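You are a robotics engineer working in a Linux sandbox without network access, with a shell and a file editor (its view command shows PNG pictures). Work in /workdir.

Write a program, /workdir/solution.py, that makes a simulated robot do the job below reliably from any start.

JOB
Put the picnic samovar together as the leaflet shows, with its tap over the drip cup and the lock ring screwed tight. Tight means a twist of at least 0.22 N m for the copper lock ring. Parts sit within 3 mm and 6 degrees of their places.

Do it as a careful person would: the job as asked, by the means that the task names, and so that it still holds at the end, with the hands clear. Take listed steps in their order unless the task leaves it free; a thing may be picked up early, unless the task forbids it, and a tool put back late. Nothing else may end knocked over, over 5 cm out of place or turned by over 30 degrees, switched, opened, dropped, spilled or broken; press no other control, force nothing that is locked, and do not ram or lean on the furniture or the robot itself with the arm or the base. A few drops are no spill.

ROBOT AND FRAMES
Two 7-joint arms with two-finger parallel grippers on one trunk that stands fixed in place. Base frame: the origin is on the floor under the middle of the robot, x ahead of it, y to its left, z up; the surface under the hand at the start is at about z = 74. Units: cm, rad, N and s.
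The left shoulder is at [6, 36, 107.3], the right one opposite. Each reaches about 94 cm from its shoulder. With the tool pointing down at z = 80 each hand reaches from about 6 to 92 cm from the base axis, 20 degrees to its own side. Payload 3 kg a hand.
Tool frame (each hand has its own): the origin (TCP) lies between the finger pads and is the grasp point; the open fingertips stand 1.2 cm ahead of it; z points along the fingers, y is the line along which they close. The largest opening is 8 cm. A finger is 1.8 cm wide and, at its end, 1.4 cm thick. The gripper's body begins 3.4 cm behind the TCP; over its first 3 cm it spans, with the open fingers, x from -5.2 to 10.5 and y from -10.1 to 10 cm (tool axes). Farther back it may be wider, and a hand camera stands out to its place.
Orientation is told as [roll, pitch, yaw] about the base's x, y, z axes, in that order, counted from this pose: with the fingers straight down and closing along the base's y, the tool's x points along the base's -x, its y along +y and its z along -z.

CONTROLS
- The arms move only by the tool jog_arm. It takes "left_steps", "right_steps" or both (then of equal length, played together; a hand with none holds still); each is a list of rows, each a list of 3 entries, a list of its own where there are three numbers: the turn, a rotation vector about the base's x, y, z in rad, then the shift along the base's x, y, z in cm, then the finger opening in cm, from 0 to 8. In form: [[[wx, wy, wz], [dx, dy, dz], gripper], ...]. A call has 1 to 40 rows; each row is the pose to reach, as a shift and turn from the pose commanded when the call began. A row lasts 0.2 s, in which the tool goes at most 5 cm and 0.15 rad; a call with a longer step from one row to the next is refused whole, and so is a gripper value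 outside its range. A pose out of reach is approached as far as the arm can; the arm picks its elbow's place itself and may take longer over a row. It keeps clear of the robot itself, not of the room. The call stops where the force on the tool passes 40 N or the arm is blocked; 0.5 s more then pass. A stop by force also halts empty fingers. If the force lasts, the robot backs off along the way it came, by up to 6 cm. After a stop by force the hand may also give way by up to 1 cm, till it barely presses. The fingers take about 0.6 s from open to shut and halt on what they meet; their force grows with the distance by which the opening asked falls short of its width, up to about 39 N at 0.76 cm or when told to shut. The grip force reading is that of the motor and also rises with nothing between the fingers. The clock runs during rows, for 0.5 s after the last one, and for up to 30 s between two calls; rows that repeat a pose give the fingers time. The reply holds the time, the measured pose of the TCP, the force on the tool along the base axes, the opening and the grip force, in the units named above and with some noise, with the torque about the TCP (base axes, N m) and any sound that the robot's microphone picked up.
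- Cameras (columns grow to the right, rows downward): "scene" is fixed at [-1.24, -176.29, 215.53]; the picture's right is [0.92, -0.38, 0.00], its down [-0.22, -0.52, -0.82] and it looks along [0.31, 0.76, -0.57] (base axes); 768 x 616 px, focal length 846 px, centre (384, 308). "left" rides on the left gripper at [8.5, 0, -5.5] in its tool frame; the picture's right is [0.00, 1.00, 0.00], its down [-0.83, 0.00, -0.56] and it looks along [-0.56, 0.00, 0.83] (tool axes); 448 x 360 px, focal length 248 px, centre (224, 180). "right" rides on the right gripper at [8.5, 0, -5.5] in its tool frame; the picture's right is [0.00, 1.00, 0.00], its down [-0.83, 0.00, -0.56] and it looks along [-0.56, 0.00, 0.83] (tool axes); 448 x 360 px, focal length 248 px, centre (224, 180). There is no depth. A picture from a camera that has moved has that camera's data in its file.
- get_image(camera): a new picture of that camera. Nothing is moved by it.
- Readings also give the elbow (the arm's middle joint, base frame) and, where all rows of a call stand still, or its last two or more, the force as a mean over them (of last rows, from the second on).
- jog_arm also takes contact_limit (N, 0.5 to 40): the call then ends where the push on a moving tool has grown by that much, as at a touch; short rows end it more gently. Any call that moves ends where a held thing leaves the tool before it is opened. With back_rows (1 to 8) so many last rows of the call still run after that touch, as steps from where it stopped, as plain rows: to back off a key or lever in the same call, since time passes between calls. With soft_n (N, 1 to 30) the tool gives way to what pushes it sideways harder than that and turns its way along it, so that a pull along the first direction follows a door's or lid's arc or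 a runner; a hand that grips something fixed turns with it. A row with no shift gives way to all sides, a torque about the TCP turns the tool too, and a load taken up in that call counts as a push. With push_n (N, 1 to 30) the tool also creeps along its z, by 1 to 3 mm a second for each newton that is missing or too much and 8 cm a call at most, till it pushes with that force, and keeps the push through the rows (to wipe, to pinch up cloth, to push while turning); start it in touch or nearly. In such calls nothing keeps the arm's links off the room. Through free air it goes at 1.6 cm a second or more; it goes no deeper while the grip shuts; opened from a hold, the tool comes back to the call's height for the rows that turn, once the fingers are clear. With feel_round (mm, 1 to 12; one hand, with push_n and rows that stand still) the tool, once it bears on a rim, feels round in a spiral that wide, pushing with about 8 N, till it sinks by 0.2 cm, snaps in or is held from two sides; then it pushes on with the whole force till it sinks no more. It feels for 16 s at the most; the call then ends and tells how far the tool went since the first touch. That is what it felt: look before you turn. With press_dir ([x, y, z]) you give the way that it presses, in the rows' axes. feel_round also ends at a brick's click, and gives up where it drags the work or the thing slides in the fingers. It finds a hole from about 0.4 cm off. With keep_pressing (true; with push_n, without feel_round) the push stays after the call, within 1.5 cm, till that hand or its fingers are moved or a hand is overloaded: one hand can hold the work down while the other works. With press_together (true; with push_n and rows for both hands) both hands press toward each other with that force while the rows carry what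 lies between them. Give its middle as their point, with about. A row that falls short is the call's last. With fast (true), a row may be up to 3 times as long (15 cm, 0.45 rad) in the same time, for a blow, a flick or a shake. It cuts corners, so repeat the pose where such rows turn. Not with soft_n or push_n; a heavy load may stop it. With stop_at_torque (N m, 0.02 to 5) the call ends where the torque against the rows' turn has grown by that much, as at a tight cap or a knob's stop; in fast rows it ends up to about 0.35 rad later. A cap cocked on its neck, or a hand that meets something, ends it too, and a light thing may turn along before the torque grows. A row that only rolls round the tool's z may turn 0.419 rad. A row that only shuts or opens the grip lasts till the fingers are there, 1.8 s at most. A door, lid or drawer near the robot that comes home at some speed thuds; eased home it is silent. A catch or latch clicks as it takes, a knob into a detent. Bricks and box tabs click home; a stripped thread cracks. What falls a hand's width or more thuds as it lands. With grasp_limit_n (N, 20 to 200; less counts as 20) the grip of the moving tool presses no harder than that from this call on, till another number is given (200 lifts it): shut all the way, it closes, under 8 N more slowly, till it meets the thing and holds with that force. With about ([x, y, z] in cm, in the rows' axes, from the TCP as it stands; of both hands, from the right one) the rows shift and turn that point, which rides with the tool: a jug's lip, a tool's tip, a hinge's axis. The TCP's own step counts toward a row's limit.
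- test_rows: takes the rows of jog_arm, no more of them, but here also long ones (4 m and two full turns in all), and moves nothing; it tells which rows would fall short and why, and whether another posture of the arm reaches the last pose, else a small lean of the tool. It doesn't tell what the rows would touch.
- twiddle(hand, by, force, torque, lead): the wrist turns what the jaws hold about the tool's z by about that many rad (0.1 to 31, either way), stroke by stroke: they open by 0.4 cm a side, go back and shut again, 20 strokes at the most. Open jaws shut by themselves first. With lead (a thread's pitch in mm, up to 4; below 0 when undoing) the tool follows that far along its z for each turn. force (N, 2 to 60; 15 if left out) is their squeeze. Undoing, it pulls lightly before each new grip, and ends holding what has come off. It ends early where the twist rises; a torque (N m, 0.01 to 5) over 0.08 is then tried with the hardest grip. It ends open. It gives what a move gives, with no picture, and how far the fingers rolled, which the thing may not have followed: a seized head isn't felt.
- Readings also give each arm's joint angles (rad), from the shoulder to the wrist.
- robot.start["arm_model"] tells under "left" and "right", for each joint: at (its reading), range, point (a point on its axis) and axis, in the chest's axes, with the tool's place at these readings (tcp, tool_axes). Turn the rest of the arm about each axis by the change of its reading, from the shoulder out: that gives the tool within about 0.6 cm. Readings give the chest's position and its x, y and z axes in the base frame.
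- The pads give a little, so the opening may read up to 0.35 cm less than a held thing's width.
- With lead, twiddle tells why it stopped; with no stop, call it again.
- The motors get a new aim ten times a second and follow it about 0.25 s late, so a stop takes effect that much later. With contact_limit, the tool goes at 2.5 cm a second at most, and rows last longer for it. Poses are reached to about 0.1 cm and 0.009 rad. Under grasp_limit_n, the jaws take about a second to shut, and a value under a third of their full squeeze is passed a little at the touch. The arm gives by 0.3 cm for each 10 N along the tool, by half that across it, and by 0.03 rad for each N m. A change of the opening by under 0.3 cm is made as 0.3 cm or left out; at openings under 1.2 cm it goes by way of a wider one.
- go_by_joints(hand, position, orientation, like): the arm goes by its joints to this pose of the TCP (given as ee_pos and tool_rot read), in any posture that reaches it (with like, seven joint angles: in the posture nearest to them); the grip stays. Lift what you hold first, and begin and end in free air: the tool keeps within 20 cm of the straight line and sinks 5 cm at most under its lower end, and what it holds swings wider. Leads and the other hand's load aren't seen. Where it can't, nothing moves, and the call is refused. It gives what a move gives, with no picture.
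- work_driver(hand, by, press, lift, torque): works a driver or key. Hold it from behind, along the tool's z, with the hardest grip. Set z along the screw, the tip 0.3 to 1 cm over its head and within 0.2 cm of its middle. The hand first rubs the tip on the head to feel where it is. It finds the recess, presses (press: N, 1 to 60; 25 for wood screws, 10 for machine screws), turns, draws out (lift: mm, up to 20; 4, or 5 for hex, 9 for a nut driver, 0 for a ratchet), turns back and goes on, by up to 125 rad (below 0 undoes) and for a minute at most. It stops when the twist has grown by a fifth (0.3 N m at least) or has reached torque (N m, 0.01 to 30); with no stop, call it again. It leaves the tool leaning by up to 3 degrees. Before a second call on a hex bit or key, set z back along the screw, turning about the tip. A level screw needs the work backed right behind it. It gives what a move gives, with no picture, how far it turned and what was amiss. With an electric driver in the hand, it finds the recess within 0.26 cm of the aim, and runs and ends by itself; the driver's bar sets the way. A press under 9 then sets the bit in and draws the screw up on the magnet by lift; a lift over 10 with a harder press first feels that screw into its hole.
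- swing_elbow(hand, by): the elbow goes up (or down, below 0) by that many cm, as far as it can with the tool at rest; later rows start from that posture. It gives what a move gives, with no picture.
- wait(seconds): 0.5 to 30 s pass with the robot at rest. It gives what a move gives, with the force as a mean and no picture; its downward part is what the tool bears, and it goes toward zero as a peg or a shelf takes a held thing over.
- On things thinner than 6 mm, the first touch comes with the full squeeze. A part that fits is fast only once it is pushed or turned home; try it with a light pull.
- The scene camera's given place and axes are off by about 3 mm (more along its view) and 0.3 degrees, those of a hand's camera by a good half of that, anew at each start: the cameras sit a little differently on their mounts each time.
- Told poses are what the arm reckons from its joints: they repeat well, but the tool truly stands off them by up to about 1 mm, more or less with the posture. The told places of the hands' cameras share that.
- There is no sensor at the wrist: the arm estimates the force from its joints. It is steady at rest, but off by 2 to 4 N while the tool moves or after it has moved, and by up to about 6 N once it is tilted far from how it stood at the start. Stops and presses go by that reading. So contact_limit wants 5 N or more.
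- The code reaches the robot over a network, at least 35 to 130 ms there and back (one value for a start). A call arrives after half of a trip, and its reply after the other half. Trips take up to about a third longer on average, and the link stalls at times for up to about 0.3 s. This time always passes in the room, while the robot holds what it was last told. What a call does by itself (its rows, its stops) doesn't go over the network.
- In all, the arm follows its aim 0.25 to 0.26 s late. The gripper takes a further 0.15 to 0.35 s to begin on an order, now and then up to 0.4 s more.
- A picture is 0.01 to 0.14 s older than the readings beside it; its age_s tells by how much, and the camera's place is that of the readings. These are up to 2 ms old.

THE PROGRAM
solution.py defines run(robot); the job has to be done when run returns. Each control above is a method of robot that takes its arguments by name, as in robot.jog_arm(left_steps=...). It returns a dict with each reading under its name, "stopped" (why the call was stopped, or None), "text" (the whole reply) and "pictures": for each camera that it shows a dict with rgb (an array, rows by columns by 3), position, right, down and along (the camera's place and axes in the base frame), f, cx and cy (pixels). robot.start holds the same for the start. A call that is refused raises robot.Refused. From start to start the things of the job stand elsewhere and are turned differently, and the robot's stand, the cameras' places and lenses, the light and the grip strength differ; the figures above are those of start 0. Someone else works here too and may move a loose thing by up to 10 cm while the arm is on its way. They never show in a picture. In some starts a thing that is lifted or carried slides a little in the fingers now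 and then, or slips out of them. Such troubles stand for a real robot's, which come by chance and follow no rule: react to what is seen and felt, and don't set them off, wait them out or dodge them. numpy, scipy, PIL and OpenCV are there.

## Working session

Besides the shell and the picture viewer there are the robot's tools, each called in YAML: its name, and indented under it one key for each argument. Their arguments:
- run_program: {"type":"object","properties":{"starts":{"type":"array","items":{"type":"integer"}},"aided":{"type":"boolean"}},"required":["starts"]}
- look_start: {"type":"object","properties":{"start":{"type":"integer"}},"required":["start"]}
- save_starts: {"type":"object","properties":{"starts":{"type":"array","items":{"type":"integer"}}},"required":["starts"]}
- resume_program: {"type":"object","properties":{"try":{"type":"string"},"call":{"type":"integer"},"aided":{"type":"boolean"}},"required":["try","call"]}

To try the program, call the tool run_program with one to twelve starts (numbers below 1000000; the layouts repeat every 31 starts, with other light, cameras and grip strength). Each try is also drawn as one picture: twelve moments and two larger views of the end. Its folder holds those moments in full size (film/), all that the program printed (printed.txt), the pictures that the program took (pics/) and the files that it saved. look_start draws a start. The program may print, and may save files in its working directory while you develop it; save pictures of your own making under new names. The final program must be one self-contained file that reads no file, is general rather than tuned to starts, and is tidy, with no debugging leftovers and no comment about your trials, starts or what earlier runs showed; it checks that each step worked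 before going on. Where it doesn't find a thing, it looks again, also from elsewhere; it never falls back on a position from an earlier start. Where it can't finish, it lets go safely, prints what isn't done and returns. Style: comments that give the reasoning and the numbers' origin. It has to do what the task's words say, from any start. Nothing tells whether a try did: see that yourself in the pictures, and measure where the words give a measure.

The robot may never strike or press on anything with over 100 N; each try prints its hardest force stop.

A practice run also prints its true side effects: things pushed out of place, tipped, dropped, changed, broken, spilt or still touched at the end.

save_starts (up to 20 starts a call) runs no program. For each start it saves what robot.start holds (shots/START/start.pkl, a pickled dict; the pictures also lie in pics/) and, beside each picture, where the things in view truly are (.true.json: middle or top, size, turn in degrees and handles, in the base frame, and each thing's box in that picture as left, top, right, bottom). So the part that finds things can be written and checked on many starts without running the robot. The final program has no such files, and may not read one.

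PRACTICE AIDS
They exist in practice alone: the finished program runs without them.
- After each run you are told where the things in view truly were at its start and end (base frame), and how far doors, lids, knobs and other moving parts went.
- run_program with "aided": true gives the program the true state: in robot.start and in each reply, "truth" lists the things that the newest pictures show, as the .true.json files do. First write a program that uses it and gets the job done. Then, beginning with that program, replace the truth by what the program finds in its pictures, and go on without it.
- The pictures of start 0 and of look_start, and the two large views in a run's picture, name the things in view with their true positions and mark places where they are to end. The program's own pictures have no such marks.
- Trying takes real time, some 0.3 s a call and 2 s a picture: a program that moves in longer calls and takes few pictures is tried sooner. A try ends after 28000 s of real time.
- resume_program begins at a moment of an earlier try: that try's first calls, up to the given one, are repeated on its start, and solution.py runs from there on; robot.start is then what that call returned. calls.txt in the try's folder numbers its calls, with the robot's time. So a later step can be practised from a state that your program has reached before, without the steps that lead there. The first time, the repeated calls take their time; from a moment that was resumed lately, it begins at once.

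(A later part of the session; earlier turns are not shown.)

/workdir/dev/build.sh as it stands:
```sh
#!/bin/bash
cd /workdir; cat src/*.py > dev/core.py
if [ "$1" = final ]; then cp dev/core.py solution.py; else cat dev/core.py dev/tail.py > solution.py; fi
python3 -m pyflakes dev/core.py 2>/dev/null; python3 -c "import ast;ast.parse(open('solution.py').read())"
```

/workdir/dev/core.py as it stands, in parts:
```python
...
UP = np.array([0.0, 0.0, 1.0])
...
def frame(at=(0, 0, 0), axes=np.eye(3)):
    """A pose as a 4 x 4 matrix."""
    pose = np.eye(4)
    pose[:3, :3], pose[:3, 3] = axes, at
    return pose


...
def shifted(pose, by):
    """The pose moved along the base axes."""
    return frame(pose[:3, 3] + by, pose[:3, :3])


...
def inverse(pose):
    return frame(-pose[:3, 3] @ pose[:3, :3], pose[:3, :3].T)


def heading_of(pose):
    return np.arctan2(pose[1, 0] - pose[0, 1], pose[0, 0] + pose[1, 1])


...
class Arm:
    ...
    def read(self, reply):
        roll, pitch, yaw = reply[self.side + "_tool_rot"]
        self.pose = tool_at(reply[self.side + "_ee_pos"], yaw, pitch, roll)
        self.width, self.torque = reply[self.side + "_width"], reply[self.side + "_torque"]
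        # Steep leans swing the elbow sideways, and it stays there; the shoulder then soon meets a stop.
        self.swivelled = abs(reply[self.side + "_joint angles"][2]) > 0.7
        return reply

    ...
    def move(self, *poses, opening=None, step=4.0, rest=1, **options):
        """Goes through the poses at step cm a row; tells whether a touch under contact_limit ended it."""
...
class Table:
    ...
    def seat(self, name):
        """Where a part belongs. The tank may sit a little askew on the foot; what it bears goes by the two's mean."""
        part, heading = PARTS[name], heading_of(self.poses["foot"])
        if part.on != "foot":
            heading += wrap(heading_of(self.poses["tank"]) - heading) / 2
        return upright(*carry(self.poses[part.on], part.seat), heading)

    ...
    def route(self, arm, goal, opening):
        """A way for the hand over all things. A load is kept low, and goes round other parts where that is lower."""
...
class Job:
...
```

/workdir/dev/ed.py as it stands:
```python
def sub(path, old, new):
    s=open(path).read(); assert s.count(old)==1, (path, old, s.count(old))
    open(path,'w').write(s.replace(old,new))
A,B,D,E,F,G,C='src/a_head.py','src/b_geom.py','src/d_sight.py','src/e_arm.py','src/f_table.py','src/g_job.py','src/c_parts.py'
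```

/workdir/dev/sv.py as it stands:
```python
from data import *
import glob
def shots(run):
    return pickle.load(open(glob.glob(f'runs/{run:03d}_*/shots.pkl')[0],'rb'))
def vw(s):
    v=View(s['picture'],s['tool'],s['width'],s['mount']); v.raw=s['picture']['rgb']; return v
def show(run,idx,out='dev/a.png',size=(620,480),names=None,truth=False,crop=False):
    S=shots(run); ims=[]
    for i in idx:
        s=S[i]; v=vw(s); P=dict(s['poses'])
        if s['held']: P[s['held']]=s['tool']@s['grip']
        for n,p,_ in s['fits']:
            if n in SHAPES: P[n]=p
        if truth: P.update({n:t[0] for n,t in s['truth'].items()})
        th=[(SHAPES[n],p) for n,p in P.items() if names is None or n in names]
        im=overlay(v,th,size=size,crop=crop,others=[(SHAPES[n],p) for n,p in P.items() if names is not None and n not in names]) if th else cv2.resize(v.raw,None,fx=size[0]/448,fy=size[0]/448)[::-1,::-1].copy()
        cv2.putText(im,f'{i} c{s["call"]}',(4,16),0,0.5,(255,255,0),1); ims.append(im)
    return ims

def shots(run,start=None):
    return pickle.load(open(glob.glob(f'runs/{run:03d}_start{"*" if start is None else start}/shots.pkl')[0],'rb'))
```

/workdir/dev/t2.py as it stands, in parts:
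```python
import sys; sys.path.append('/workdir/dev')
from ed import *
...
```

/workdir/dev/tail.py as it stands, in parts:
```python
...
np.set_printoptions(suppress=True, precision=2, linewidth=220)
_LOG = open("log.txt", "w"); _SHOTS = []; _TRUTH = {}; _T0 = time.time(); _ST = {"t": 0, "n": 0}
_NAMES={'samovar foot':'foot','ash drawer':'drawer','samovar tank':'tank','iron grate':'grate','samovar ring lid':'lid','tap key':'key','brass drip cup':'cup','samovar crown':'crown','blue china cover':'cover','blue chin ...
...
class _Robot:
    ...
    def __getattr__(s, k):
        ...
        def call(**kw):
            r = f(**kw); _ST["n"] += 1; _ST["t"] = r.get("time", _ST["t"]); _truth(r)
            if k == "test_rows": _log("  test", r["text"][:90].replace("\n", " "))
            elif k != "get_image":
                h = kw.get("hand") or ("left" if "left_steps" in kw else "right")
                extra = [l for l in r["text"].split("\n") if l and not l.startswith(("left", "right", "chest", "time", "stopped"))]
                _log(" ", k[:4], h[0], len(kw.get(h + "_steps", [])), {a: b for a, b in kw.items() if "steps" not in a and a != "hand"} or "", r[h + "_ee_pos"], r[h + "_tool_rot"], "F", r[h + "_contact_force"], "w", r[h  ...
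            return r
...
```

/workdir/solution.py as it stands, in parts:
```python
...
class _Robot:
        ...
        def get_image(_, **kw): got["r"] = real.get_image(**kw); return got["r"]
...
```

View /workdir/runs/030_start10/film.png

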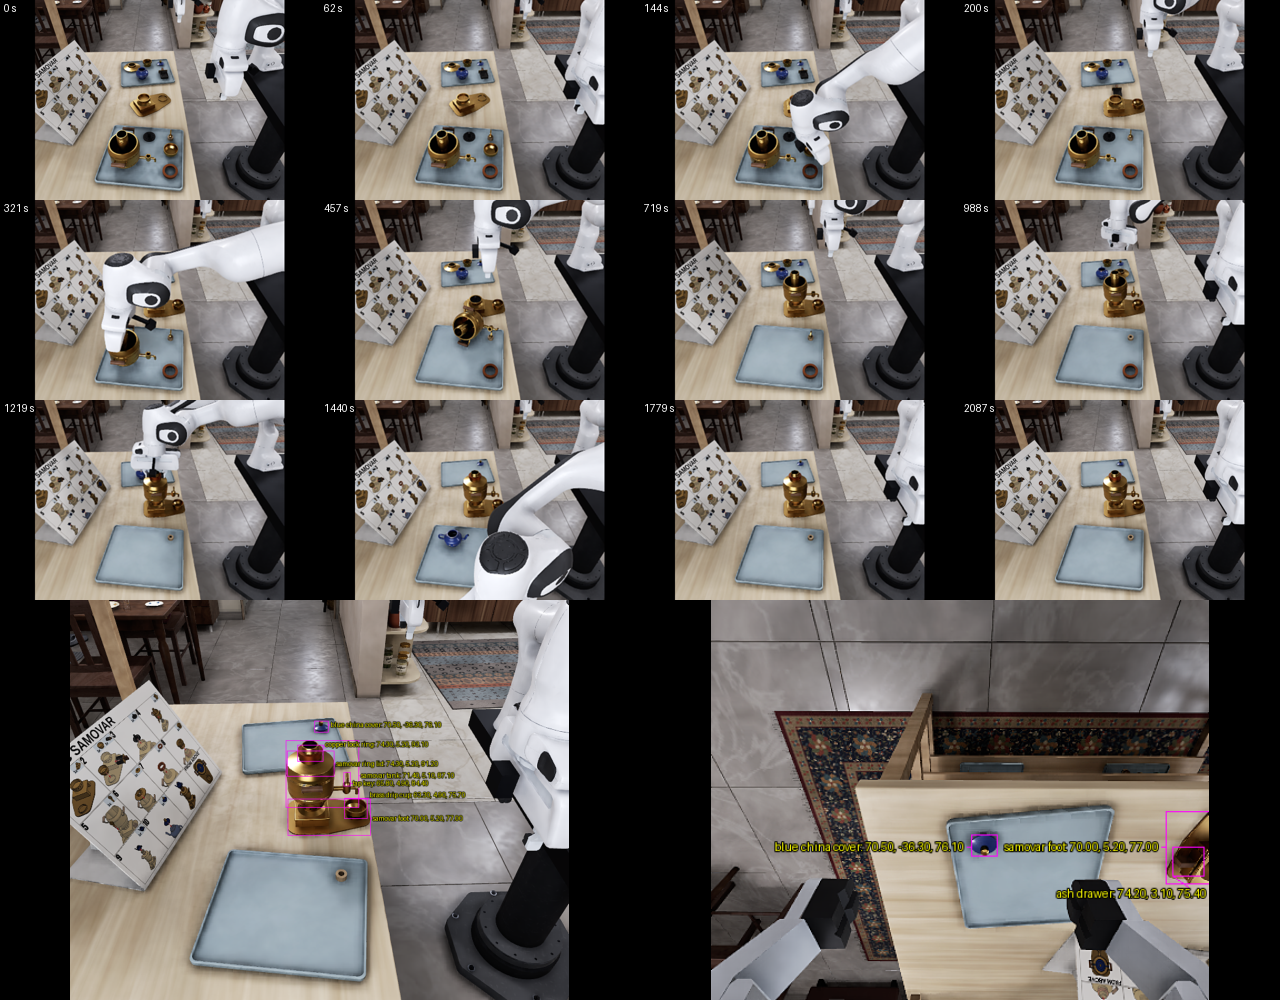

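```bash
cd /workdir; sed -n 794,800p runs/030_start10/calls.txt | cut -c1-400; cat dev/exp_lib.py | head -60; ls dev
```

```text
794 1291.0 s get_image
795 1293.0 s jog_arm
796 1294.2 s jog_arm
797 1298.5 s jog_arm
798 1298.9 s jog_arm
799 1299.9 s jog_arm
800 1300.9 s jog_arm
import pickle
np.set_printoptions(suppress=True,precision=2,linewidth=200)
def tool(at,yaw=0,pitch=0,roll=0): return frame(at,Rotation.from_euler('xyz',[roll,pitch,yaw]).as_matrix()@TOOL_DOWN)
SHOTS=[]
class Arm:
    def __init__(s,robot,side):
        s.r,s.side=robot,side; s.take(robot.start); s.g=8.0 if s.width>7.8 else 0
    def take(s,r):
        s.last=r; h=s.side; a=r[h+'_tool_rot']; s.pose=tool(r[h+'_ee_pos'],a[2],a[1],a[0]); s.force=np.array(r[h+'_contact_force']); s.width=r[h+'_width']; return r
    def log(s,tag,r):
        h=s.side
        print(f"{tag:10s}",h[0],r['time'],r[h+'_ee_pos'],r[h+'_tool_rot'],'F',r[h+'_contact_force'],'T',r[h+'_torque'],'w',r[h+'_width'],r[h+'_gripper_force'],r['stopped'] or '',[l for l in r['text'].split('\n') if not l.startswith(('left','right','chest','time'))] or '')
    def go(s,*poses,g=None,v=4.0,w=0.13,hold=0,tag='',**kw):
        s.g=s.g if g is None else g; path=[]; a=s.pose
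        for b in poses:
            d=b[:3,3]-a[:3,3]; rv=turn_vector(b[:3,:3]@a[:3,:3].T); n=max(1,int(np.ceil(max(np.linalg.norm(d)/v,np.linalg.norm(rv)/w))))
            path+=[frame(a[:3,3]+d*k/n,turn(rv*k/n)@a[:3,:3]) for k in range(1,n+1)]; a=b
        path+=[a]*hold
        for k in range(0,len(path),40):
            rows=[[turn_vector(p[:3,:3]@s.pose[:3,:3].T).tolist(),(p[:3,3]-s.pose[:3,3]).tolist(),s.g] for p in path[k:k+40]]
            r=s.take(s.r.jog_arm(**{s.side+'_steps':rows},**kw))
            if r['stopped']: break
        s.log(tag,r); return r
    def grip(s,g,**kw): return s.go(s.pose,g=g,hold=2,tag='grip',**kw)
    def by(s,d,**kw): return s.go(shifted(s.pose,d),**kw)
    def over(s,p,z,**kw):
        a=s.pose.copy(); a[2,3]=max(z,a[2,3]); b=p.copy(); b[2,3]=max(z,p[2,3]); return s.go(a,b,p,**kw)
    def shot(s,tag='',cam=None,names=()):
        cam=cam or s.side; r=s.r.get_image(camera=cam); SHOTS.append(dict(r['pictures'][cam],tag=tag,cam=cam,truth=r.get('truth'),tool=s.pose.copy(),width=s.width)); pickle.dump(SHOTS,open('shots.pkl','wb'))
        for o in r.get('truth') or []:
            if any(n in o['name'] for n in names): print('   TRUE',o['name'],o['centre'],o['yaw'],o['tilt'],o['foot_top_z'])
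a.png
b.png
ba.py
build.sh
c.png
cal005.pkl
calib_feat.py
core.py
cov.sh
data.py
drop.py
ed.py
exp_lib.py
fit.pkl
fitdims.py
lg.sh
lib0.py
m1.txt
m2.txt
mkdrop.py
mm.sh
mock.py
mont.py
pads.py
rect.py
sh.py
site0.npy
site11.npy
site12.npy
site13.npy
site2.npy
site3.npy
site4.npy
site5.npy
site6.npy
site7.npy
site8.npy
site9.npy
solution_keep.py
src_ctx4
src_ctx7
src_ctx8
sv.py
t.py
t2.py
tail.py
taside.py
tcover.py
tkey.py
tplan.py
tsearch.py
tstay.py
```

```bash
cd /workdir; sh dev/build.sh; cat > dev/t.py <<'EOF'
from sv import *
S=shots(30,10); s=S[164]
P={k:v.tolist() for k,v in s['poses'].items()}
src=open('dev/core.py').read()+f'''
np.set_printoptions(suppress=True,precision=2,linewidth=200)
def run(robot):
    job=Job(robot); T=job.table; T.poses={{k:np.array(v) for k,v in {P!r}.items()}}
    T.trays=[np.array(v) for v in {[t.tolist() for t in s['trays']]!r}]; T.stands=[np.array(v) for v in {[t.tolist() for t in s['stands']]!r}]; T.seated={s['seated']!r}
    arm=job.arms[1]; arm.opening=0; pose=T.poses.pop('pot'); arm.held='pot'; arm.grip=inverse(shifted(arm.pose,-UP*1.53))@pose
    goal=T.seat('pot')@frame(UP*4.4)@inverse(arm.grip)
    way=T.route(arm,goal,arm.width)
    print([tuple(p[:3,3].round(1).tolist()) for p in way[::2]])
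    def show(tag):
        r=robot.get_image(camera='scene'); print(tag,r['time'],[(o['name'],o['centre'],o['tilt']) for o in r['truth'] if 'pot' in o['name'] or 'crown' in o['name']])
    show('before')
    try:
        arm.move(*[shifted(p,UP*@UP@*k/len(way)) for k,p in enumerate(way)][1:],step=3.0,rest=0)
    except Mishap as e: print(e)
    print(arm.pose[:3,3],arm.width); show('after'); robot.get_image(camera='right'); robot.wait(seconds=1); show('later')
'''
open('dev/exp10.py','w').write(src)
EOF
python dev/t.py; sed 's/@UP@/0/' dev/exp10.py > solution.py
```

```text
(no output)
```

resume_program:
  try: "030_start10"
  call: 796
  aided: true

```text
start 10: the program crashed; ended at 1295 s after 1 calls; force stops 0; side effects: picnic samovar pot is still touched; picture: runs/031_start10/film.png
truly, at the start (base frame, cm): samovar foot middle [76.3, 1.7, 77.0], turned -60.0 degrees; ash drawer middle [69.1, -24.3, 75.6], turned -83.0 degrees; samovar tank middle [83.0, 36.0, 82.5], turned -97.0 degrees; iron grate middle [77.3, 24.1, 76.0], turned -97.0 degrees; samovar ring lid middle [88.7, -32.6, 75.9], turned -83.0 degrees; tap key middle [68.4, 25.3, 77.2], turned -97.0 degrees; brass drip cup middle [68.8, 32.3, 75.9], turned -97.0 degrees; samovar crown middle [79.0, -35.8, 76.1], turned -83.0 degrees; blue china cover middle [70.5, -36.3, 76.1], turned -83.0 degrees; blue china pot middle [81.8, -21.1, 77.5], turned -83.0 degrees; copper lock ring middle [69.6, 40.8, 75.2], turned -97.0 degrees; china teapot tray middle [79.6, -27.7, 74.7], turned -83.0 degrees; samovar tank tray middle [79.4, 32.4, 74.9], turned -97.0 degrees
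truly, at the end (base frame, cm): samovar foot middle [70.0, 5.2, 77.0], turned -88.0 degrees; samovar tank middle [71.4, 5.0, 87.1], turned -88.0 degrees; iron grate middle [74.4, 5.2, 80.0], turned -155.0 degrees; samovar ring lid middle [74.2, 5.2, 91.2], turned -56.0 degrees; tap key middle [65.8, 4.8, 84.4], turned -89.0 degrees; brass drip cup middle [63.3, 4.9, 75.7], turned -155.0 degrees; samovar crown middle [74.2, 5.2, 95.2], turned -111.0 degrees; blue china cover middle [70.5, -36.3, 76.1], turned -83.0 degrees; blue china pot middle [81.8, -21.1, 79.1], turned -85.0 degrees; copper lock ring middle [74.3, 5.2, 93.1], turned -132.0 degrees; china teapot tray middle [79.6, -27.7, 74.7], turned -83.0 degrees; samovar leaflet middle [113.4, 4.6, 87.3], turned -103.0 degrees
[(81.7, -21.2, 82.6), (78.6, -20.0, 82.3), (75.6, -18.8, 83.1), (72.9, -17.6, 83.1), (70.5, -16.2, 83.1), (68.6, -14.7, 83.1), (67.2, -13.0, 86.0), (66.4, -11.2, 89.1), (66.1, -9.3, 92.2), (66.4, -7.1, 95.3), (67.2, -4.8, 98.4), (68.5, -2.4, 101.5), (70.2, 0.1, 104.5), (72.0, 2.7, 104.5), (74.1, 5.4, 106.8)]
Traceback (most recent call last):
  File "solution.py", line 2018, in run
    show('before')
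    ~~~~^^^^^^^^^^
  File "solution.py", line 2017, in show
    r=robot.get_image(camera='scene'); print(tag,r['time'],[(o['name'],o['centre'],o['tilt']) for o in r['truth'] if 'pot' in o['name'] or 'crown' in o['name']])
                                                 ~^^^^^^^^
KeyError: 'time'
```

```bash
cd /workdir; sed -i "s/print(tag,r\['time'\],/print(tag,/" dev/exp10.py; sed 's/@UP@/0/' dev/exp10.py > solution.py; tail -12 solution.py | cut -c1-200
```

```text
    T.trays=[np.array(v) for v in [[[-0.9913419732513038, -0.1313053388806579, 7.186548861543745e-06, 78.68399880247924], [0.13130533887057577, -0.9913419732769444, -1.8592458342042795e-06, 31.8965782
    arm=job.arms[1]; arm.opening=0; pose=T.poses.pop('pot'); arm.held='pot'; arm.grip=inverse(shifted(arm.pose,-UP*1.53))@pose
    goal=T.seat('pot')@frame(UP*4.4)@inverse(arm.grip)
    way=T.route(arm,goal,arm.width)
    print([tuple(p[:3,3].round(1).tolist()) for p in way[::2]])
    def show(tag):
        r=robot.get_image(camera='scene'); print(tag,[(o['name'],o['centre'],o['tilt']) for o in r['truth'] if 'pot' in o['name'] or 'crown' in o['name']])
    show('before')
    try:
        arm.move(*[shifted(p,UP*0*k/len(way)) for k,p in enumerate(way)][1:],step=3.0,rest=0)
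    except Mishap as e: print(e)
    print(arm.pose[:3,3],arm.width); show('after'); robot.get_image(camera='right'); robot.wait(seconds=1); show('later')
```

resume_program:
  try: "030_start10"
  call: 796
  aided: true

```text
start 10: the program ran to its end; ended at 1301 s after 6 calls; force stops 0; side effects: picnic samovar pot is still touched; picture: runs/032_start10/film.png
truly, at the start (base frame, cm): samovar foot middle [76.3, 1.7, 77.0], turned -60.0 degrees; ash drawer middle [69.1, -24.3, 75.6], turned -83.0 degrees; samovar tank middle [83.0, 36.0, 82.5], turned -97.0 degrees; iron grate middle [77.3, 24.1, 76.0], turned -97.0 degrees; samovar ring lid middle [88.7, -32.6, 75.9], turned -83.0 degrees; tap key middle [68.4, 25.3, 77.2], turned -97.0 degrees; brass drip cup middle [68.8, 32.3, 75.9], turned -97.0 degrees; samovar crown middle [79.0, -35.8, 76.1], turned -83.0 degrees; blue china cover middle [70.5, -36.3, 76.1], turned -83.0 degrees; blue china pot middle [81.8, -21.1, 77.5], turned -83.0 degrees; copper lock ring middle [69.6, 40.8, 75.2], turned -97.0 degrees; china teapot tray middle [79.6, -27.7, 74.7], turned -83.0 degrees; samovar tank tray middle [79.4, 32.4, 74.9], turned -97.0 degrees
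truly, at the end (base frame, cm): samovar foot middle [70.0, 5.2, 77.0], turned -88.0 degrees; ash drawer middle [74.2, 3.1, 75.4], turned -89.0 degrees; samovar tank middle [71.4, 5.0, 87.1], turned -88.0 degrees; samovar ring lid middle [74.2, 5.2, 91.2], turned -56.0 degrees; tap key middle [65.8, 4.8, 84.4], turned -89.0 degrees; brass drip cup middle [63.3, 4.9, 75.7], turned -155.0 degrees; samovar crown middle [74.2, 5.2, 95.2], turned -111.0 degrees; blue china cover middle [70.5, -36.3, 76.1], turned -83.0 degrees; blue china pot middle [74.1, 5.5, 103.2], turned -88.0 degrees; copper lock ring middle [74.3, 5.2, 93.1], turned -132.0 degrees; samovar tank tray middle [79.3, 32.3, 74.9], turned -98.0 degrees
[(81.7, -21.2, 82.6), (78.6, -20.0, 82.3), (75.6, -18.8, 83.1), (72.9, -17.6, 83.1), (70.5, -16.2, 83.1), (68.6, -14.7, 83.1), (67.2, -13.0, 86.0), (66.4, -11.2, 89.1), (66.1, -9.3, 92.2), (66.4, -7.1, 95.3), (67.2, -4.8, 98.4), (68.5, -2.4, 101.5), (70.2, 0.1, 104.5), (72.0, 2.7, 104.5), (74.1, 5.4, 106.8)]
before [('samovar crown', [74.2, 5.2, 95.2], 0), ('blue china pot', [81.8, -21.1, 79.1], 0), ('china teapot tray', [79.6, -27.7, 74.7], 0)]
[ 74.06   5.41 106.78] 4.42
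after [('samovar crown', [74.2, 5.2, 95.2], 0), ('blue china pot', [74.1, 5.5, 103.2], 0)]
later [('samovar crown', [74.2, 5.2, 95.2], 0), ('blue china pot', [74.1, 5.5, 103.2], 0)]
```

```bash
cd /workdir; for k in 16 35; do echo == $k; grep -n "MISHAP\|FORCED\|TWIST\|CHECK_SEAT key\|STUDIED key\|PLAN key\|fit key" runs/030_start$k/log.txt | cut -c1-210 | tail -42; done
```

```text
== 16
367:[184   300]     fit key [43, 44, 45] s0.25 sup 0.22 sh 1.00 n312 [66.48  9.71 78.04] h-154.4 t139.1 d[-0.07  0.01  0.35] ERR [ 4.18 -2.79  4.04] h-147.4 tt0
368:[184   300]     fit key [43, 44, 45] s0.25 sup 0.51 sh 1.00 n254 [62.21 11.93 73.99] h-8.2 t8.3 d[0.04 0.83 0.04] ERR [-0.09 -0.57 -0.01] h-1.2 tt0
369:[184   300]     fit key [43, 44, 45] s0.25 sup 0.64 sh 1.00 n256 [62.26 12.49 73.93] h-8.6 t0.3 d[-0.1   0.04  0.02] ERR [-0.04 -0.01 -0.07] h-1.6 tt0
370:[184   300]     fit key [43, 44, 45] s0.25 sup 0.49 sh 1.00 n254 [62.2  12.   73.97] h171.6 t7.2 d[0.03 0.86 0.05] ERR [-0.1  -0.5  -0.03] h178.6 tt0
371:[184   300]     fit key [43, 44, 45] s0.25 sup 0.63 sh 1.00 n257 [62.26 12.48 73.93] h172.4 t0.4 d[ 0.1   0.2  -0.12] ERR [-0.04 -0.02 -0.07] h179.4 tt0
372:[184   300]     fit key [43, 44, 45] s0.25 sup 0.64 sh 1.00 n254 [62.27 12.49 73.92] h-7.6 t0.3 d[-0.24 -0.11  0.  ] ERR [-0.03 -0.01 -0.08] h-0.6 tt0
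373:[184   300]     fit key [43, 44, 45] s0.25 sup 0.24 sh 1.00 n284 [66.82 11.16 74.02] h74.8 t66.1 d[ 0.32 -0.09 -0.27] ERR [ 4.52 -1.34  0.02] h81.8 tt0
374:[184   300]     fit key [43, 44, 45] s0.25 sup 0.55 sh 1.00 n254 [62.2  12.19 73.92] h-8.4 t4.3 d[-0.15  1.05 -0.05] ERR [-0.1  -0.31 -0.08] h-1.4 tt0
375:[184   300]     fit key [43, 44, 45] s0.25 sup 0.25 sh 1.00 n284 [67.03 11.24 74.5 ] h-101.6 t73.8 d[-0.15  0.19 -0.55] ERR [ 4.73 -1.26  0.5 ] h-94.6 tt0
376:[184   300]     fit key [43, 44, 45] s0.25 sup 0.22 sh 1.00 n312 [62.33 10.7  74.9 ] h-67.0 t84.9 d[ 0.09  0.16 -0.16] ERR [ 0.03 -1.8   0.9 ] h-60.0 tt0
377:[184   300]     fit key [43, 44, 45] s0.25 sup 0.65 sh 1.00 n262 [62.28 12.51 73.92] h172.1 t0.1 d[-0.22 -0.37 -0.  ] ERR [-0.02  0.01 -0.08] h179.1 tt0
378:[184   300]     fit key [43, 44, 45] s0.25 sup 0.27 sh 1.00 n252 [62.78 12.85 74.55] h-23.5 t13.4 d[-0.13  0.01  0.24] ERR [0.48 0.35 0.55] h-16.5 tt0
379:[184   300] STUDIED key [62.28 12.51 74.  ] h172.1 t0.0 49s TRUE (array([62.3, 12.5, 74. ]), 0, 184)
380:[184   300] PLAN key cost 7.8 left grasp [-0.05 -0.44 -0.2 ] w2.46 put [-0.13 -0.44 -0.2 ] goal [65.83  6.54 81.8 ] h167.6 t0.0
385:[188   317]     fit key [46] s0.35 sup 0.61 sh 1.00 n89 [62.2  12.48 74.02] h172.5 t0.0 d[-0.08 -0.03  0.02] ERR [-0.1  -0.02  0.02] h179.5 tt0
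389:[190   319]     fit key [47] s0.1 sup 0.65 sh 1.00 n92 [62.19 12.5  74.01] h173.0 t0.0 d[-0.02  0.03  0.01] ERR [-0.11  0.    0.01] h180.0 tt0
392:[192   322]     fit key [48] s0.1 sup 0.78 sh 1.00 n86 [62.28 12.53 74.  ] h172.8 t0.0 d[0.09 0.02 0.  ] ERR [-0.02  0.03  0.  ] h179.8 tt0
402:[198   328]     fit key* [49] s0.06 sup 0.65 sh 0.98 n84 [65.82  6.4  87.25] h167.1 t0.3 d[ 0.01 -0.01  0.03] ERR [ 0.02 -0.    0.05] h-179.9 tt3
403:[198   328]     fit key* [49] s0.35 sup 0.74 sh 0.96 n82 [65.9   6.53 87.26] h167.9 t2.5 d[0.09 0.12 0.03] ERR [0.1  0.13 0.06] h-179.1 tt3
407:[200   330]     fit key* [50] s0.06 sup 0.72 sh 0.95 n82 [65.92  6.55 84.72] h167.9 t0.1 d[ 0.04 -0.03 -0.01] ERR [ 0.12 -0.05  0.02] h-179.1 tt1
408:[200   330]     fit key* [50] s0.35 sup 0.69 sh 0.95 n81 [65.95  6.53 84.71] h167.6 t0.3 d[ 0.07 -0.05 -0.02] ERR [ 0.15 -0.07  0.01] h-179.4 tt1
424:[211   347]     fit key [51, 52] s0.15 sup 0.60 sh 0.84 n140 [65.86  6.54 81.73] h167.6 t0.2 d[-0.06  0.03 -0.07] ERR [-0.04 -0.06 -0.07] h-179.4 tt0
425:[211   347] CHECK_SEAT key off [-0.06  0.02  0.  ] askew -0.1
690:[352   635] TWIST 0.44
717:[370   663]     fit key [85, 86] s0.15 sup 0.18 sh 0.83 n138 [65.98  6.44 81.71] h173.8 t0.5 d[-0.09  0.06 -0.09] ERR [-0.12  0.04 -0.09] h150.8 tt0
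718:[370   663] MISHAP in check_seat the key is not to be seen in its seat
719:[370   663] MISHAP in inspect the key is not to be seen in its seat
757:[391   697]     fit key [90, 91] s0.15 sup 0.20 sh 0.78 n128 [65.77  6.4  81.72] h167.6 t0.2 d[-0.28  0.02 -0.08] ERR [-0.33 -0.   -0.08] h144.6 tt0
758:[391   697] MISHAP in check_seat the key is not to be seen in its seat
759:[391   697] MISHAP in inspect the key is not to be seen in its seat
799:[414   733]     fit key [95, 96] s0.15 sup 0.18 sh 0.78 n131 [65.77  6.37 81.7 ] h166.7 t0.0 d[-0.28 -0.   -0.1 ] ERR [-0.33 -0.03 -0.1 ] h143.7 tt0
800:[414   733] MISHAP in check_seat the key is not to be seen in its seat
801:[414   733] MISHAP in inspect the key is not to be seen in its seat
839:[435   765]     fit key [100, 101] s0.15 sup 0.21 sh 0.83 n138 [65.83  6.4  81.7 ] h176.4 t0.3 d[-0.23  0.03 -0.1 ] ERR [-0.27  0.   -0.1 ] h153.4 tt0
840:[435   765] MISHAP in check_seat the key is not to be seen in its seat
841:[435   765] MISHAP in inspect the key is not to be seen in its seat
879:[456   799]     fit key [105, 106] s0.15 sup 0.27 sh 0.84 n138 [65.75  6.46 81.7 ] h168.8 t0.7 d[-0.3   0.08 -0.1 ] ERR [-0.35  0.06 -0.1 ] h145.8 tt0
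880:[456   799] MISHAP in check_seat the key is not to be seen in its seat
881:[456   799] MISHAP in inspect the key is not to be seen in its seat
922:[480   840]     fit key [110, 111] s0.15 sup 0.22 sh 0.83 n138 [65.89  6.43 81.7 ] h177.0 t0.4 d[-0.16  0.05 -0.1 ] ERR [-0.21  0.03 -0.1 ] h154.0 tt0
923:[480   840] MISHAP in check_seat the key is not to be seen in its seat
924:[480   840] MISHAP in inspect the key is not to be seen in its seat
== 35
522:[255   388]     fit key [59, 60, 61] s0.25 sup 0.69 sh 1.00 n255 [60.3   8.83 73.93] h-6.2 t0.5 d[-0.25 -0.14  0.3 ] ERR [-0.   -0.07 -0.07] h-1.2 tt0
523:[255   388]     fit key [59, 60, 61] s0.25 sup 0.71 sh 1.00 n252 [60.3   8.83 73.94] h-5.5 t0.6 d[-0.37 -0.26  0.2 ] ERR [-0.   -0.07 -0.06] h-0.5 tt0
524:[255   388]     fit key [59, 60, 61] s0.25 sup 0.37 sh 1.00 n259 [60.31  8.83 73.92] h11.7 t0.1 d[ 0.15 -0.07  0.18] ERR [ 0.01 -0.07 -0.08] h16.7 tt0
525:[255   388]     fit key [59, 60, 61] s0.25 sup 0.21 sh 1.00 n251 [60.1   8.41 78.81] h-45.0 t167.1 d[0.04 0.15 0.13] ERR [-0.2  -0.49  4.81] h-40.0 tt0
526:[255   388]     fit key [59, 60, 61] s0.25 sup 0.23 sh 1.00 n236 [60.4   9.18 74.63] h151.5 t19.5 d[ 0.06  0.04 -0.06] ERR [0.1  0.28 0.63] h156.5 tt0
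527:[255   388]     fit key [59, 60, 61] s0.25 sup 0.33 sh 1.00 n259 [60.57  9.7  73.85] h169.8 t20.1 d[-0.14 -0.08 -0.05] ERR [ 0.27  0.8  -0.15] h174.8 tt0
528:[255   388] STUDIED key [60.29  8.83 74.  ] h174.2 t0.0 35s TRUE (array([60.3,  8.9, 74. ]), 0, 255)
529:[255   388] PLAN key cost 4.7 left grasp [-0.19 -0.44  0.2 ] w2.46 put [-0.23 -0.44  0.2 ] goal [65.2  -0.32 81.8 ] h171.8 t0.0
533:[258   404]     fit key [62] s0.35 sup 0.81 sh 1.00 n95 [60.3   8.8  73.93] h175.5 t0.0 d[ 0.01 -0.03 -0.07] ERR [-0.   -0.1  -0.07] h-179.5 tt0
537:[260   407]     fit key [63] s0.1 sup 0.72 sh 1.00 n87 [60.35  8.81 73.94] h175.6 t0.0 d[ 0.05  0.01 -0.06] ERR [ 0.05 -0.09 -0.06] h-179.4 tt0
540:[262   409]     fit key [64] s0.1 sup 0.85 sh 1.00 n86 [60.36  8.84 73.95] h175.5 t0.0 d[ 0.01  0.03 -0.05] ERR [ 0.06 -0.06 -0.05] h-179.5 tt0
550:[268   415]     fit key* [65] s0.06 sup 0.57 sh 0.98 n84 [65.18 -0.26 87.26] h171.8 t0.4 d[ 0.   -0.   -0.05] ERR [ 0.08 -0.16 -0.04] h-179.2 tt2
551:[268   415]     fit key* [65] s0.35 sup 0.66 sh 0.98 n83 [65.19 -0.33 87.28] h171.0 t2.2 d[ 0.01 -0.07 -0.03] ERR [ 0.09 -0.23 -0.02] h180.0 tt2
555:[270   417]     fit key* [66] s0.06 sup 0.67 sh 1.00 n86 [65.4  -0.46 84.65] h171.9 t0.0 d[ 0.03  0.01 -0.05] ERR [ 0.   -0.06 -0.05] h179.9 tt1
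556:[270   417]     fit key* [66] s0.35 sup 0.64 sh 0.98 n84 [65.51 -0.47 84.66] h171.2 t1.6 d[ 0.14  0.   -0.04] ERR [ 0.11 -0.07 -0.04] h179.2 tt1
574:[283   439]     fit key [67, 68] s0.15 sup 0.69 sh 0.84 n140 [65.46 -0.39 81.73] h171.4 t0.2 d[-0.04 -0.02 -0.07] ERR [-0.04  0.01 -0.07] h179.4 tt0
575:[283   439] CHECK_SEAT key off [-0.04 -0.02  0.  ] askew -0.7
700:[362   626] TWIST 0.52
728:[381   659]     fit key [85, 86] s0.15 sup 0.22 sh 0.81 n135 [65.25 -0.45 81.7 ] h173.1 t0.2 d[-0.23  0.07 -0.1 ] ERR [-0.25  0.05 -0.1 ] h-143.9 tt0
729:[381   659] MISHAP in check_seat the key is not to be seen in its seat
730:[381   659] MISHAP in inspect the key is not to be seen in its seat
769:[403   693]     fit key [90, 91] s0.15 sup 0.21 sh 0.76 n126 [65.27 -0.43 81.67] h172.9 t0.2 d[-0.23  0.08 -0.13] ERR [-0.23  0.07 -0.13] h-144.1 tt0
770:[403   693] MISHAP in check_seat the key is not to be seen in its seat
771:[403   693] MISHAP in inspect the key is not to be seen in its seat
809:[424   729]     fit key [95, 96] s0.15 sup 0.23 sh 0.85 n140 [65.26 -0.47 81.67] h171.9 t0.2 d[-0.25  0.05 -0.13] ERR [-0.24  0.03 -0.13] h-145.1 tt0
810:[424   729] MISHAP in check_seat the key is not to be seen in its seat
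811:[424   729] MISHAP in inspect the key is not to be seen in its seat
852:[448   766]     fit key [100, 101] s0.15 sup 0.18 sh 0.76 n126 [65.3  -0.44 81.69] h172.5 t0.3 d[-0.21  0.06 -0.11] ERR [-0.2   0.06 -0.11] h-144.5 tt0
853:[448   766] MISHAP in check_seat the key is not to be seen in its seat
854:[448   766] MISHAP in inspect the key is not to be seen in its seat
896:[473   811]     fit key [105, 106] s0.15 sup 0.36 sh 0.83 n142 [65.52 -0.53 81.68] h160.8 t0.7 d[ 0.03 -0.03 -0.12] ERR [ 0.02 -0.03 -0.12] h-156.2 tt0
897:[473   811] CHECK_SEAT key off [ 0.03 -0.03  0.  ] askew -11.7
898:[473   811] PLAN key cost 4.8 left grasp [-0.42 -0.44  0.2 ] w2.46 put [-0.42 -0.44  0.2 ] goal [65.52 -0.53 81.8 ] h160.8 t0.0
906:[479   822]     fit key [107] s0.1 sup 0.47 sh 0.78 n68 [65.4  -0.63 81.73] h160.2 t0.0 d[-0.12 -0.1  -0.07] ERR [-0.1  -0.13 -0.07] h-156.8 tt0
909:[481   824]     fit key [108] s0.1 sup 0.56 sh 0.78 n67 [65.38 -0.59 81.8 ] h160.2 t0.0 d[-0.02  0.04  0.  ] ERR [-0.12 -0.09  0.  ] h-156.8 tt0
926:[494   847]     fit key [109, 110] s0.15 sup 0.59 sh 0.84 n144 [65.53 -0.52 81.72] h148.4 t0.5 d[ 0.05  0.01 -0.08] ERR [ 0.03 -0.02 -0.08] h-179.6 tt0
927:[494   847] CHECK_SEAT key off [0.05 0.02 0.  ] askew -24.1
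928:[494   847] PLAN key cost 4.7 left grasp [-0.64 -0.44  0.2 ] w2.46 put [-0.64 -0.44  0.2 ] goal [65.53 -0.52 81.8 ] h148.4 t0.0
938:[502   861]     fit key [111] s0.1 sup 0.64 sh 0.78 n68 [65.39 -0.53 81.75] h147.6 t0.0 d[-0.14 -0.01 -0.05] ERR [-0.11 -0.03 -0.05] h179.6 tt0
941:[504   863]     fit key [112] s0.1 sup 0.77 sh 0.78 n66 [65.39 -0.52 81.78] h147.8 t0.0 d[ 0.01  0.01 -0.03] ERR [-0.11 -0.02 -0.02] h179.8 tt0
958:[517   889]     fit key [113, 114] s0.15 sup 0.60 sh 0.84 n141 [65.54 -0.56 81.76] h172.4 t0.1 d[ 0.06 -0.03 -0.04] ERR [ 0.04  0.04 -0.04] h-179.6 tt0
959:[517   889] CHECK_SEAT key off [ 0.06 -0.02  0.  ] askew -0.1
```

```bash
cd /workdir; for d in runs/030_start*; do echo $d $(grep "TWIST\|CHECK_SEAT key\|CHECK_SEAT tank" $d/log.txt | sed 's/.*TWIST/TW/; s/.*CHECK_SEAT \([a-z]*\).*askew/\1/' | tr '\n' ' '); done; sed -n '/TIGHTEN/,/CHECK_SEAT tank/p' runs/030_start16/log.txt | cut -c1-230
```

```text
runs/030_start10 tank -0.5 key -2.3 TW 0.04 TW 0.43 tank 0.5 key -1.3
runs/030_start14 tank -0.3
runs/030_start16 tank -0.8 key -0.1 TW 0.44 tank -0.9
runs/030_start34 tank -1.3
runs/030_start35 tank -0.6 key -0.7 TW 0.52 tank -1.1 key -11.7 key -24.1 key -0.1
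runs/030_start38 tank -0.5 key -3.9 key 0.1 TW 0.53 tank 0.8 key 1.1
runs/030_start39 tank 0.2
runs/030_start40 tank -0.7 key -0.5 TW 0.41 tank 0.3 key -1.0
runs/030_start42 tank -0.6 key 0.9 TW 0.01 TW 0.01 TW -0.11 TW 0.66 tank 0.3 key 1.7
runs/030_start43 tank -0.6 key -0.1 TW 0.2 TW 0.29 TW 0.57 tank -1.4 key 10.5 key 0.7
runs/030_start49 tank -1.0 key -0.9 TW 0.63 tank 1.1 key -11.3 key -0.1
runs/030_start6 tank -0.4 key 4.1 key 1.2 TW 0.55 tank 0.6 key 1.8
[317   521] TIGHTEN
[318   524]   jog_ l 12  [45.91, 39.97, 104.94] [-0.002, 0.0, 0.0] F [0.8, -2.4, 2.4] w 7.5 0.1  
[319   525]   jog_ l 2  [46.08, 40.03, 105.03] [0.0, 0.004, 0.0] F [0.0, -2.2, 1.6] w 7.5 0.0  
[319   525] HOLD_TANK right 
[320   529]   jog_ r 15  [71.23, -8.09, 92.47] [-0.01, -1.098, 1.365] F [-0.4, -0.9, -2.9] w 8.0 0.1  
[321   530]   jog_ r 2  [71.28, -8.12, 91.52] [0.007, -1.105, 1.341] F [0.1, -1.7, -0.4] w 8.0 0.0  
[322   530]   look 81 right
[322   530]     fit tank [81] s0.25 sup 0.50 sh 0.86 n468 [74.25  4.79 79.21] h-12.2 t0.0 d[0.1  0.06 0.01] ERR [0.05 0.14 0.01] h0.8 tt0
[323   531]   jog_ r 3  [72.05, -5.47, 90.14] [-0.004, -1.096, 1.359] F [0.6, -1.5, -1.2] w 8.0 0.0  
[324   533]   jog_ r 8 {'contact_limit': 8} [72.64, -2.82, 88.87] [0.01, -1.103, 1.347] F [0.8, -0.6, -4.7] w 8.0 0.1  
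[325   535]   jog_ r 3  [72.63, -2.83, 88.85] [0.009, -1.101, 1.349] F [1.2, -1.2, -4.5] w 5.65 19.3  
[326   536]   jog_ r 4  [72.77, -2.83, 88.84] [0.004, -1.096, 1.377] F [1.2, -1.1, -3.8] w 5.65 19.6  
[327   539]   jog_ l 12  [74.33, 4.71, 100.5] [0.009, -0.002, 0.893] F [0.6, -0.1, 2.0] w 7.5 0.1  
[328   540]   jog_ l 2  [74.33, 4.77, 100.41] [-0.008, 0.0, 0.899] F [0.9, -1.4, 1.6] w 7.5 0.1  
[329   540]   look 82 left
[329   540]     fit ring [82] s0.1 sup 0.68 sh 0.74 n132 [74.24  4.65 93.08] h154.2 t0.0 d[-0.08 -0.13 -0.02] ERR [ 0.04 -0.05 -0.02] h0.0 tt0
[330   542]   jog_ l 4  [74.24, 4.67, 96.41] [0.004, -0.004, 0.899] F [1.5, -0.1, 2.1] w 7.5 0.1  
[331   543]   jog_ l 5 {'contact_limit': 8} [74.24, 4.69, 94.51] [-0.005, 0.0, 0.89] F [1.4, 0.2, 0.6] w 7.5 0.1  
[332   545]   jog_ l 3 {'grasp_limit_n': 20} [74.23, 4.69, 94.51] [-0.005, 0.0, 0.89] F [1.1, 0.3, 0.8] w 5.51 19.1  
[333   552]   jog_ l 32 {'stop_at_torque': 0.5} [74.17, 4.68, 94.37] [0.0, 0.004, 3.078] F [0.8, -1.1, 3.9] w 5.51 18.7  
[334   554]   jog_ l 3  [74.21, 4.6, 94.33] [0.0, 0.004, 3.087] F [0.9, -0.3, 1.1] w 6.51 0.0  
[335   561]   jog_ l 32  [74.3, 4.68, 94.29] [-0.002, 0.0, 0.895] F [0.2, -0.9, 0.5] w 6.51 0.1  
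[336   563]   jog_ l 3 {'grasp_limit_n': 20} [74.28, 4.7, 94.29] [0.0, 0.0, 0.894] F [0.0, -0.8, 0.0] w 5.57 19.2  
[337   570]   jog_ l 32 {'stop_at_torque': 0.5} [74.17, 4.68, 94.16] [0.0, -0.005, 3.073] F [-2.3, -1.5, 2.3] w 5.57 19.4  
[338   571]   jog_ l 3  [74.25, 4.67, 94.18] [0.0, -0.003, 3.079] F [1.5, -1.1, 2.7] w 6.47 0.0  
[339   578]   jog_ l 32  [74.21, 4.63, 94.27] [-0.002, 0.002, 0.894] F [0.2, -0.9, 0.6] w 6.47 0.1  
[340   580]   jog_ l 3 {'grasp_limit_n': 20} [74.2, 4.65, 94.26] [-0.002, 0.002, 0.894] F [-0.1, -0.8, 0.2] w 5.57 19.5  
[341   587]   jog_ l 32 {'stop_at_torque': 0.5} [74.25, 4.66, 94.12] [0.0, 0.0, 3.079] F [0.9, -1.3, 4.7] w 5.57 18.9  
[342   588]   jog_ l 3  [74.23, 4.65, 94.01] [0.0, 0.0, 3.079] F [-0.4, -1.9, 1.5] w 6.47 0.0  
[343   595]   jog_ l 32  [74.27, 4.62, 94.08] [0.005, 0.002, 0.899] F [0.9, -1.3, 0.2] w 6.47 0.0  
[344   597]   jog_ l 3 {'grasp_limit_n': 20} [74.31, 4.57, 94.12] [0.005, 0.0, 0.899] F [2.0, -1.6, 3.3] w 5.56 18.3  
[345   605]   jog_ l 32 {'stop_at_torque': 0.5} [74.33, 4.73, 93.99] [0.002, 0.002, 3.072] F [4.8, -0.1, 4.5] w 5.55 17.9  
[346   607]   jog_ l 3  [74.36, 4.76, 94.0] [0.005, 0.002, 3.068] F [0.8, 0.6, 2.0] w 6.55 0.1  
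[347   614]   jog_ l 32  [74.1, 4.63, 93.75] [-0.009, -0.002, 0.904] F [0.3, 0.2, 1.6] w 6.55 0.1  
[348   616]   jog_ l 3 {'grasp_limit_n': 20} [74.12, 4.62, 93.76] [-0.009, -0.002, 0.904] F [0.2, -0.2, 1.7] w 5.51 19.0  
[349   625]   jog_ l 40 {'stop_at_torque': 0.25} [74.23, 4.67, 93.82] [0.0, 0.0, -0.642] F [0.6, 2.1, 0.8] w 5.4 18.4  
[350   631]   jog_ l 40 {'stop_at_torque': 0.25} [74.33, 4.69, 93.79] [0.005, 0.004, -1.744] F [-0.1, 2.1, 2.3] w 5.4 18.6 stopped in row 30 (left hand): the torque grew by the amount asked; the commanded pose is now the measured 
[351   634]   jog_ l 10  [74.37, 4.66, 93.78] [0.004, 0.005, -1.772] F [2.1, 0.6, 1.4] w 5.4 18.3  
[352   635]   jog_ l 3  [74.34, 4.7, 93.76] [0.004, 0.005, -1.789] F [0.1, 0.8, 0.4] w 6.5 0.1  
[352   635] TWIST 0.44
[353   637]   jog_ l 3 {'grasp_limit_n': 200} [74.34, 4.7, 93.76] [0.004, 0.005, -1.789] F [0.1, 0.8, 0.4] w 7.5 0.0  
[354   639]   jog_ l 6  [74.24, 4.69, 99.82] [0.004, 0.005, -1.789] F [0.5, 0.1, 0.8] w 7.5 0.0  
[354   639] FREE_TANK right
[355   640]   jog_ r 3  [72.72, -2.92, 88.78] [0.0, -1.096, 1.379] F [0.0, -1.8, -1.6] w 8.0 0.0  
[356   642]   jog_ r 5  [71.67, -8.13, 91.53] [0.0, -1.096, 1.379] F [0.5, -0.3, -2.2] w 8.0 0.1  
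[357   643]   jog_ r 1  [71.69, -8.19, 92.31] [0.0, -1.096, 1.379] F [-0.5, -0.3, -1.0] w 8.0 0.1  
[358   647]   jog_ r 15  [46.04, -39.91, 105.09] [-0.002, 0.0, 0.003] F [-2.9, 1.5, -2.5] w 8.0 0.1  
[359   649]   jog_ r 2  [45.92, -40.11, 105.0] [-0.002, 0.0, 0.003] F [-2.1, 1.5, -1.9] w 8.0 0.1  
[360   649]   look 83 left
[360   649]     fit tank [83] s0.1 sup 0.55 sh 0.54 n465 [74.39  4.62 79.17] h-11.7 t0.0 d[ 0.22 -0.04 -0.03] ERR [ 0.09  0.07 -0.03] h1.3 tt0
[360   649]     fit ring [83] s0.15 sup 0.71 sh 0.64 n116 [74.39  4.58 92.45] h153.6 t0.2 d[ 0.01 -0.04 -0.05] ERR [-0.01  0.08 -0.05] h0.0 tt0
[361   652]   jog_ l 14  [61.86, 7.34, 100.95] [-0.004, -0.004, -0.203] F [1.2, -1.1, 0.0] w 8.0 0.0  
[362   654]   jog_ l 2  [61.67, 7.19, 101.03] [0.003, 0.004, -0.215] F [-0.2, -0.2, 0.8] w 8.0 0.1  
[363   654]   look 84 left
[363   654]     fit foot [84] s0.1 sup 0.72 sh 0.52 n501 [74.26  4.64 73.85] h-11.9 t0.0 d[-0.21  0.07 -0.15] ERR [ 0.07 -0.09 -0.15] h0.1 tt0
[363   654]     fit tank [84] s0.15 sup 0.56 sh 0.66 n593 [74.19  4.56 79.12] h-12.8 t0.7 d[-0.07 -0.09 -0.08] ERR [-0.1   0.   -0.08] h0.2 tt0
[363   654] CHECK_SEAT tank off [-0.05 -0.1   0.  ] askew -0.9
```

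```bash
cd /workdir; cat > dev/mkresume.py <<'EOF'
"mkresume.py RUN START SHOT 'body' : solution.py = core + tail + a job that starts from that shot's table"
import sys; sys.path.insert(0,'dev')
from sv import *
run,start,i=map(int,sys.argv[1:4]); body=sys.argv[4]
s=shots(run,start)[i]; S=shots(run,start)
mounts={c:[x['mount'].tolist() for x in S if x['cam']==c][-1] for c in ('left','right')}
state=dict(poses={k:v.tolist() for k,v in s['poses'].items()},trays=[t.tolist() for t in s['trays']],stands=[t.tolist() for t in s['stands']],seated=s['seated'],mounts=mounts)
src=open('dev/core.py').read()+open('dev/tail.py').read()+f'''
_STATE={state!r}
_orig_run=Job.run
def _resumed(self):
    job=self; T=table=self.table; T.poses={{k:np.array(v) for k,v in _STATE['poses'].items()}}
    T.trays=[np.array(v) for v in _STATE['trays']]; T.stands=[np.array(v) for v in _STATE['stands']]; T.seated=list(_STATE['seated'])
    for arm in self.arms: arm.mounts=[np.array(_STATE['mounts'][arm.side])]*5
'''+''.join('    '+l+'\n' for l in body.split('\n'))+'Job.run=_resumed\n'
open('solution.py','w').write(src)
EOF
python - <<'EOF'
import sys; sys.path.append('/workdir/dev')
from ed import *
sub('/workdir/dev/tail.py','''(r["stopped"] or "")[:150], str(extra or "")[:400])''','''(r["stopped"] or "")[:150], str(extra or "")[:400], *[f"{n}={np.degrees(heading_of(_TRUTH[n][0])):.0f}{_TRUTH[n][0][:3,3]}t{_TRUTH[n][1]}" for n in _SPY if n in _TRUTH and _TRUTH[n][2] == _ST["n"]])''')
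sub('/workdir/dev/tail.py','_SHOTS = [];','_SHOTS = []; _SPY = [];')
EOF
sh dev/build.sh; python dev/mkresume.py 30 16 81 "_SPY[:]=['key','tank']
job.tighten()"
```

```text
(no output)
```

resume_program:
  try: "030_start16"
  call: 317
  aided: true

```text
start 16: the program ran to its end; ended at 651 s after 46 calls; force stops 0; side effects: none; picture: runs/033_start16/film.png
truly, at the start (base frame, cm): samovar foot middle [80.3, -3.3, 77.0], turned -103.0 degrees; ash drawer middle [66.8, -22.9, 75.6], turned -93.0 degrees; samovar tank middle [77.9, 38.0, 82.5], turned -85.0 degrees; iron grate middle [74.9, 25.2, 76.0], turned -85.0 degrees; samovar ring lid middle [84.7, -34.5, 75.9], turned -93.0 degrees; tap key middle [66.0, 24.4, 77.2], turned -85.0 degrees; brass drip cup middle [64.9, 31.3, 75.9], turned -85.0 degrees; samovar crown middle [74.6, -35.9, 76.1], turned -93.0 degrees; blue china cover middle [66.1, -34.9, 76.1], turned -93.0 degrees; blue china pot middle [79.9, -22.0, 77.5], turned -93.0 degrees; copper lock ring middle [63.8, 39.8, 75.2], turned -85.0 degrees; china teapot tray middle [76.5, -28.0, 74.7], turned -93.0 degrees; samovar tank tray middle [75.2, 33.8, 74.9], turned -85.0 degrees
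truly, at the end (base frame, cm): samovar foot middle [69.9, 5.6, 77.0], turned -103.0 degrees; ash drawer middle [73.6, 2.6, 75.4], turned -103.0 degrees; samovar tank middle [71.4, 5.3, 87.1], turned -102.0 degrees; samovar ring lid middle [74.2, 4.7, 91.2], turned -29.0 degrees; tap key middle [65.9, 6.4, 84.4], turned -102.0 degrees; brass drip cup middle [63.5, 7.0, 75.7], turned -82.0 degrees; samovar crown middle [74.6, -35.9, 76.1], turned -93.0 degrees; blue china cover middle [66.1, -34.9, 76.1], turned -93.0 degrees; blue china pot middle [79.8, -22.0, 77.5], turned -94.0 degrees; copper lock ring middle [74.2, 4.7, 93.1], turned -115.0 degrees; samovar tank tray middle [75.2, 33.8, 74.9], turned -85.0 degrees; china teapot tray middle [76.5, -28.0, 74.7], turned -93.0 degrees
calls 46 time 650.5 pictures 4
```

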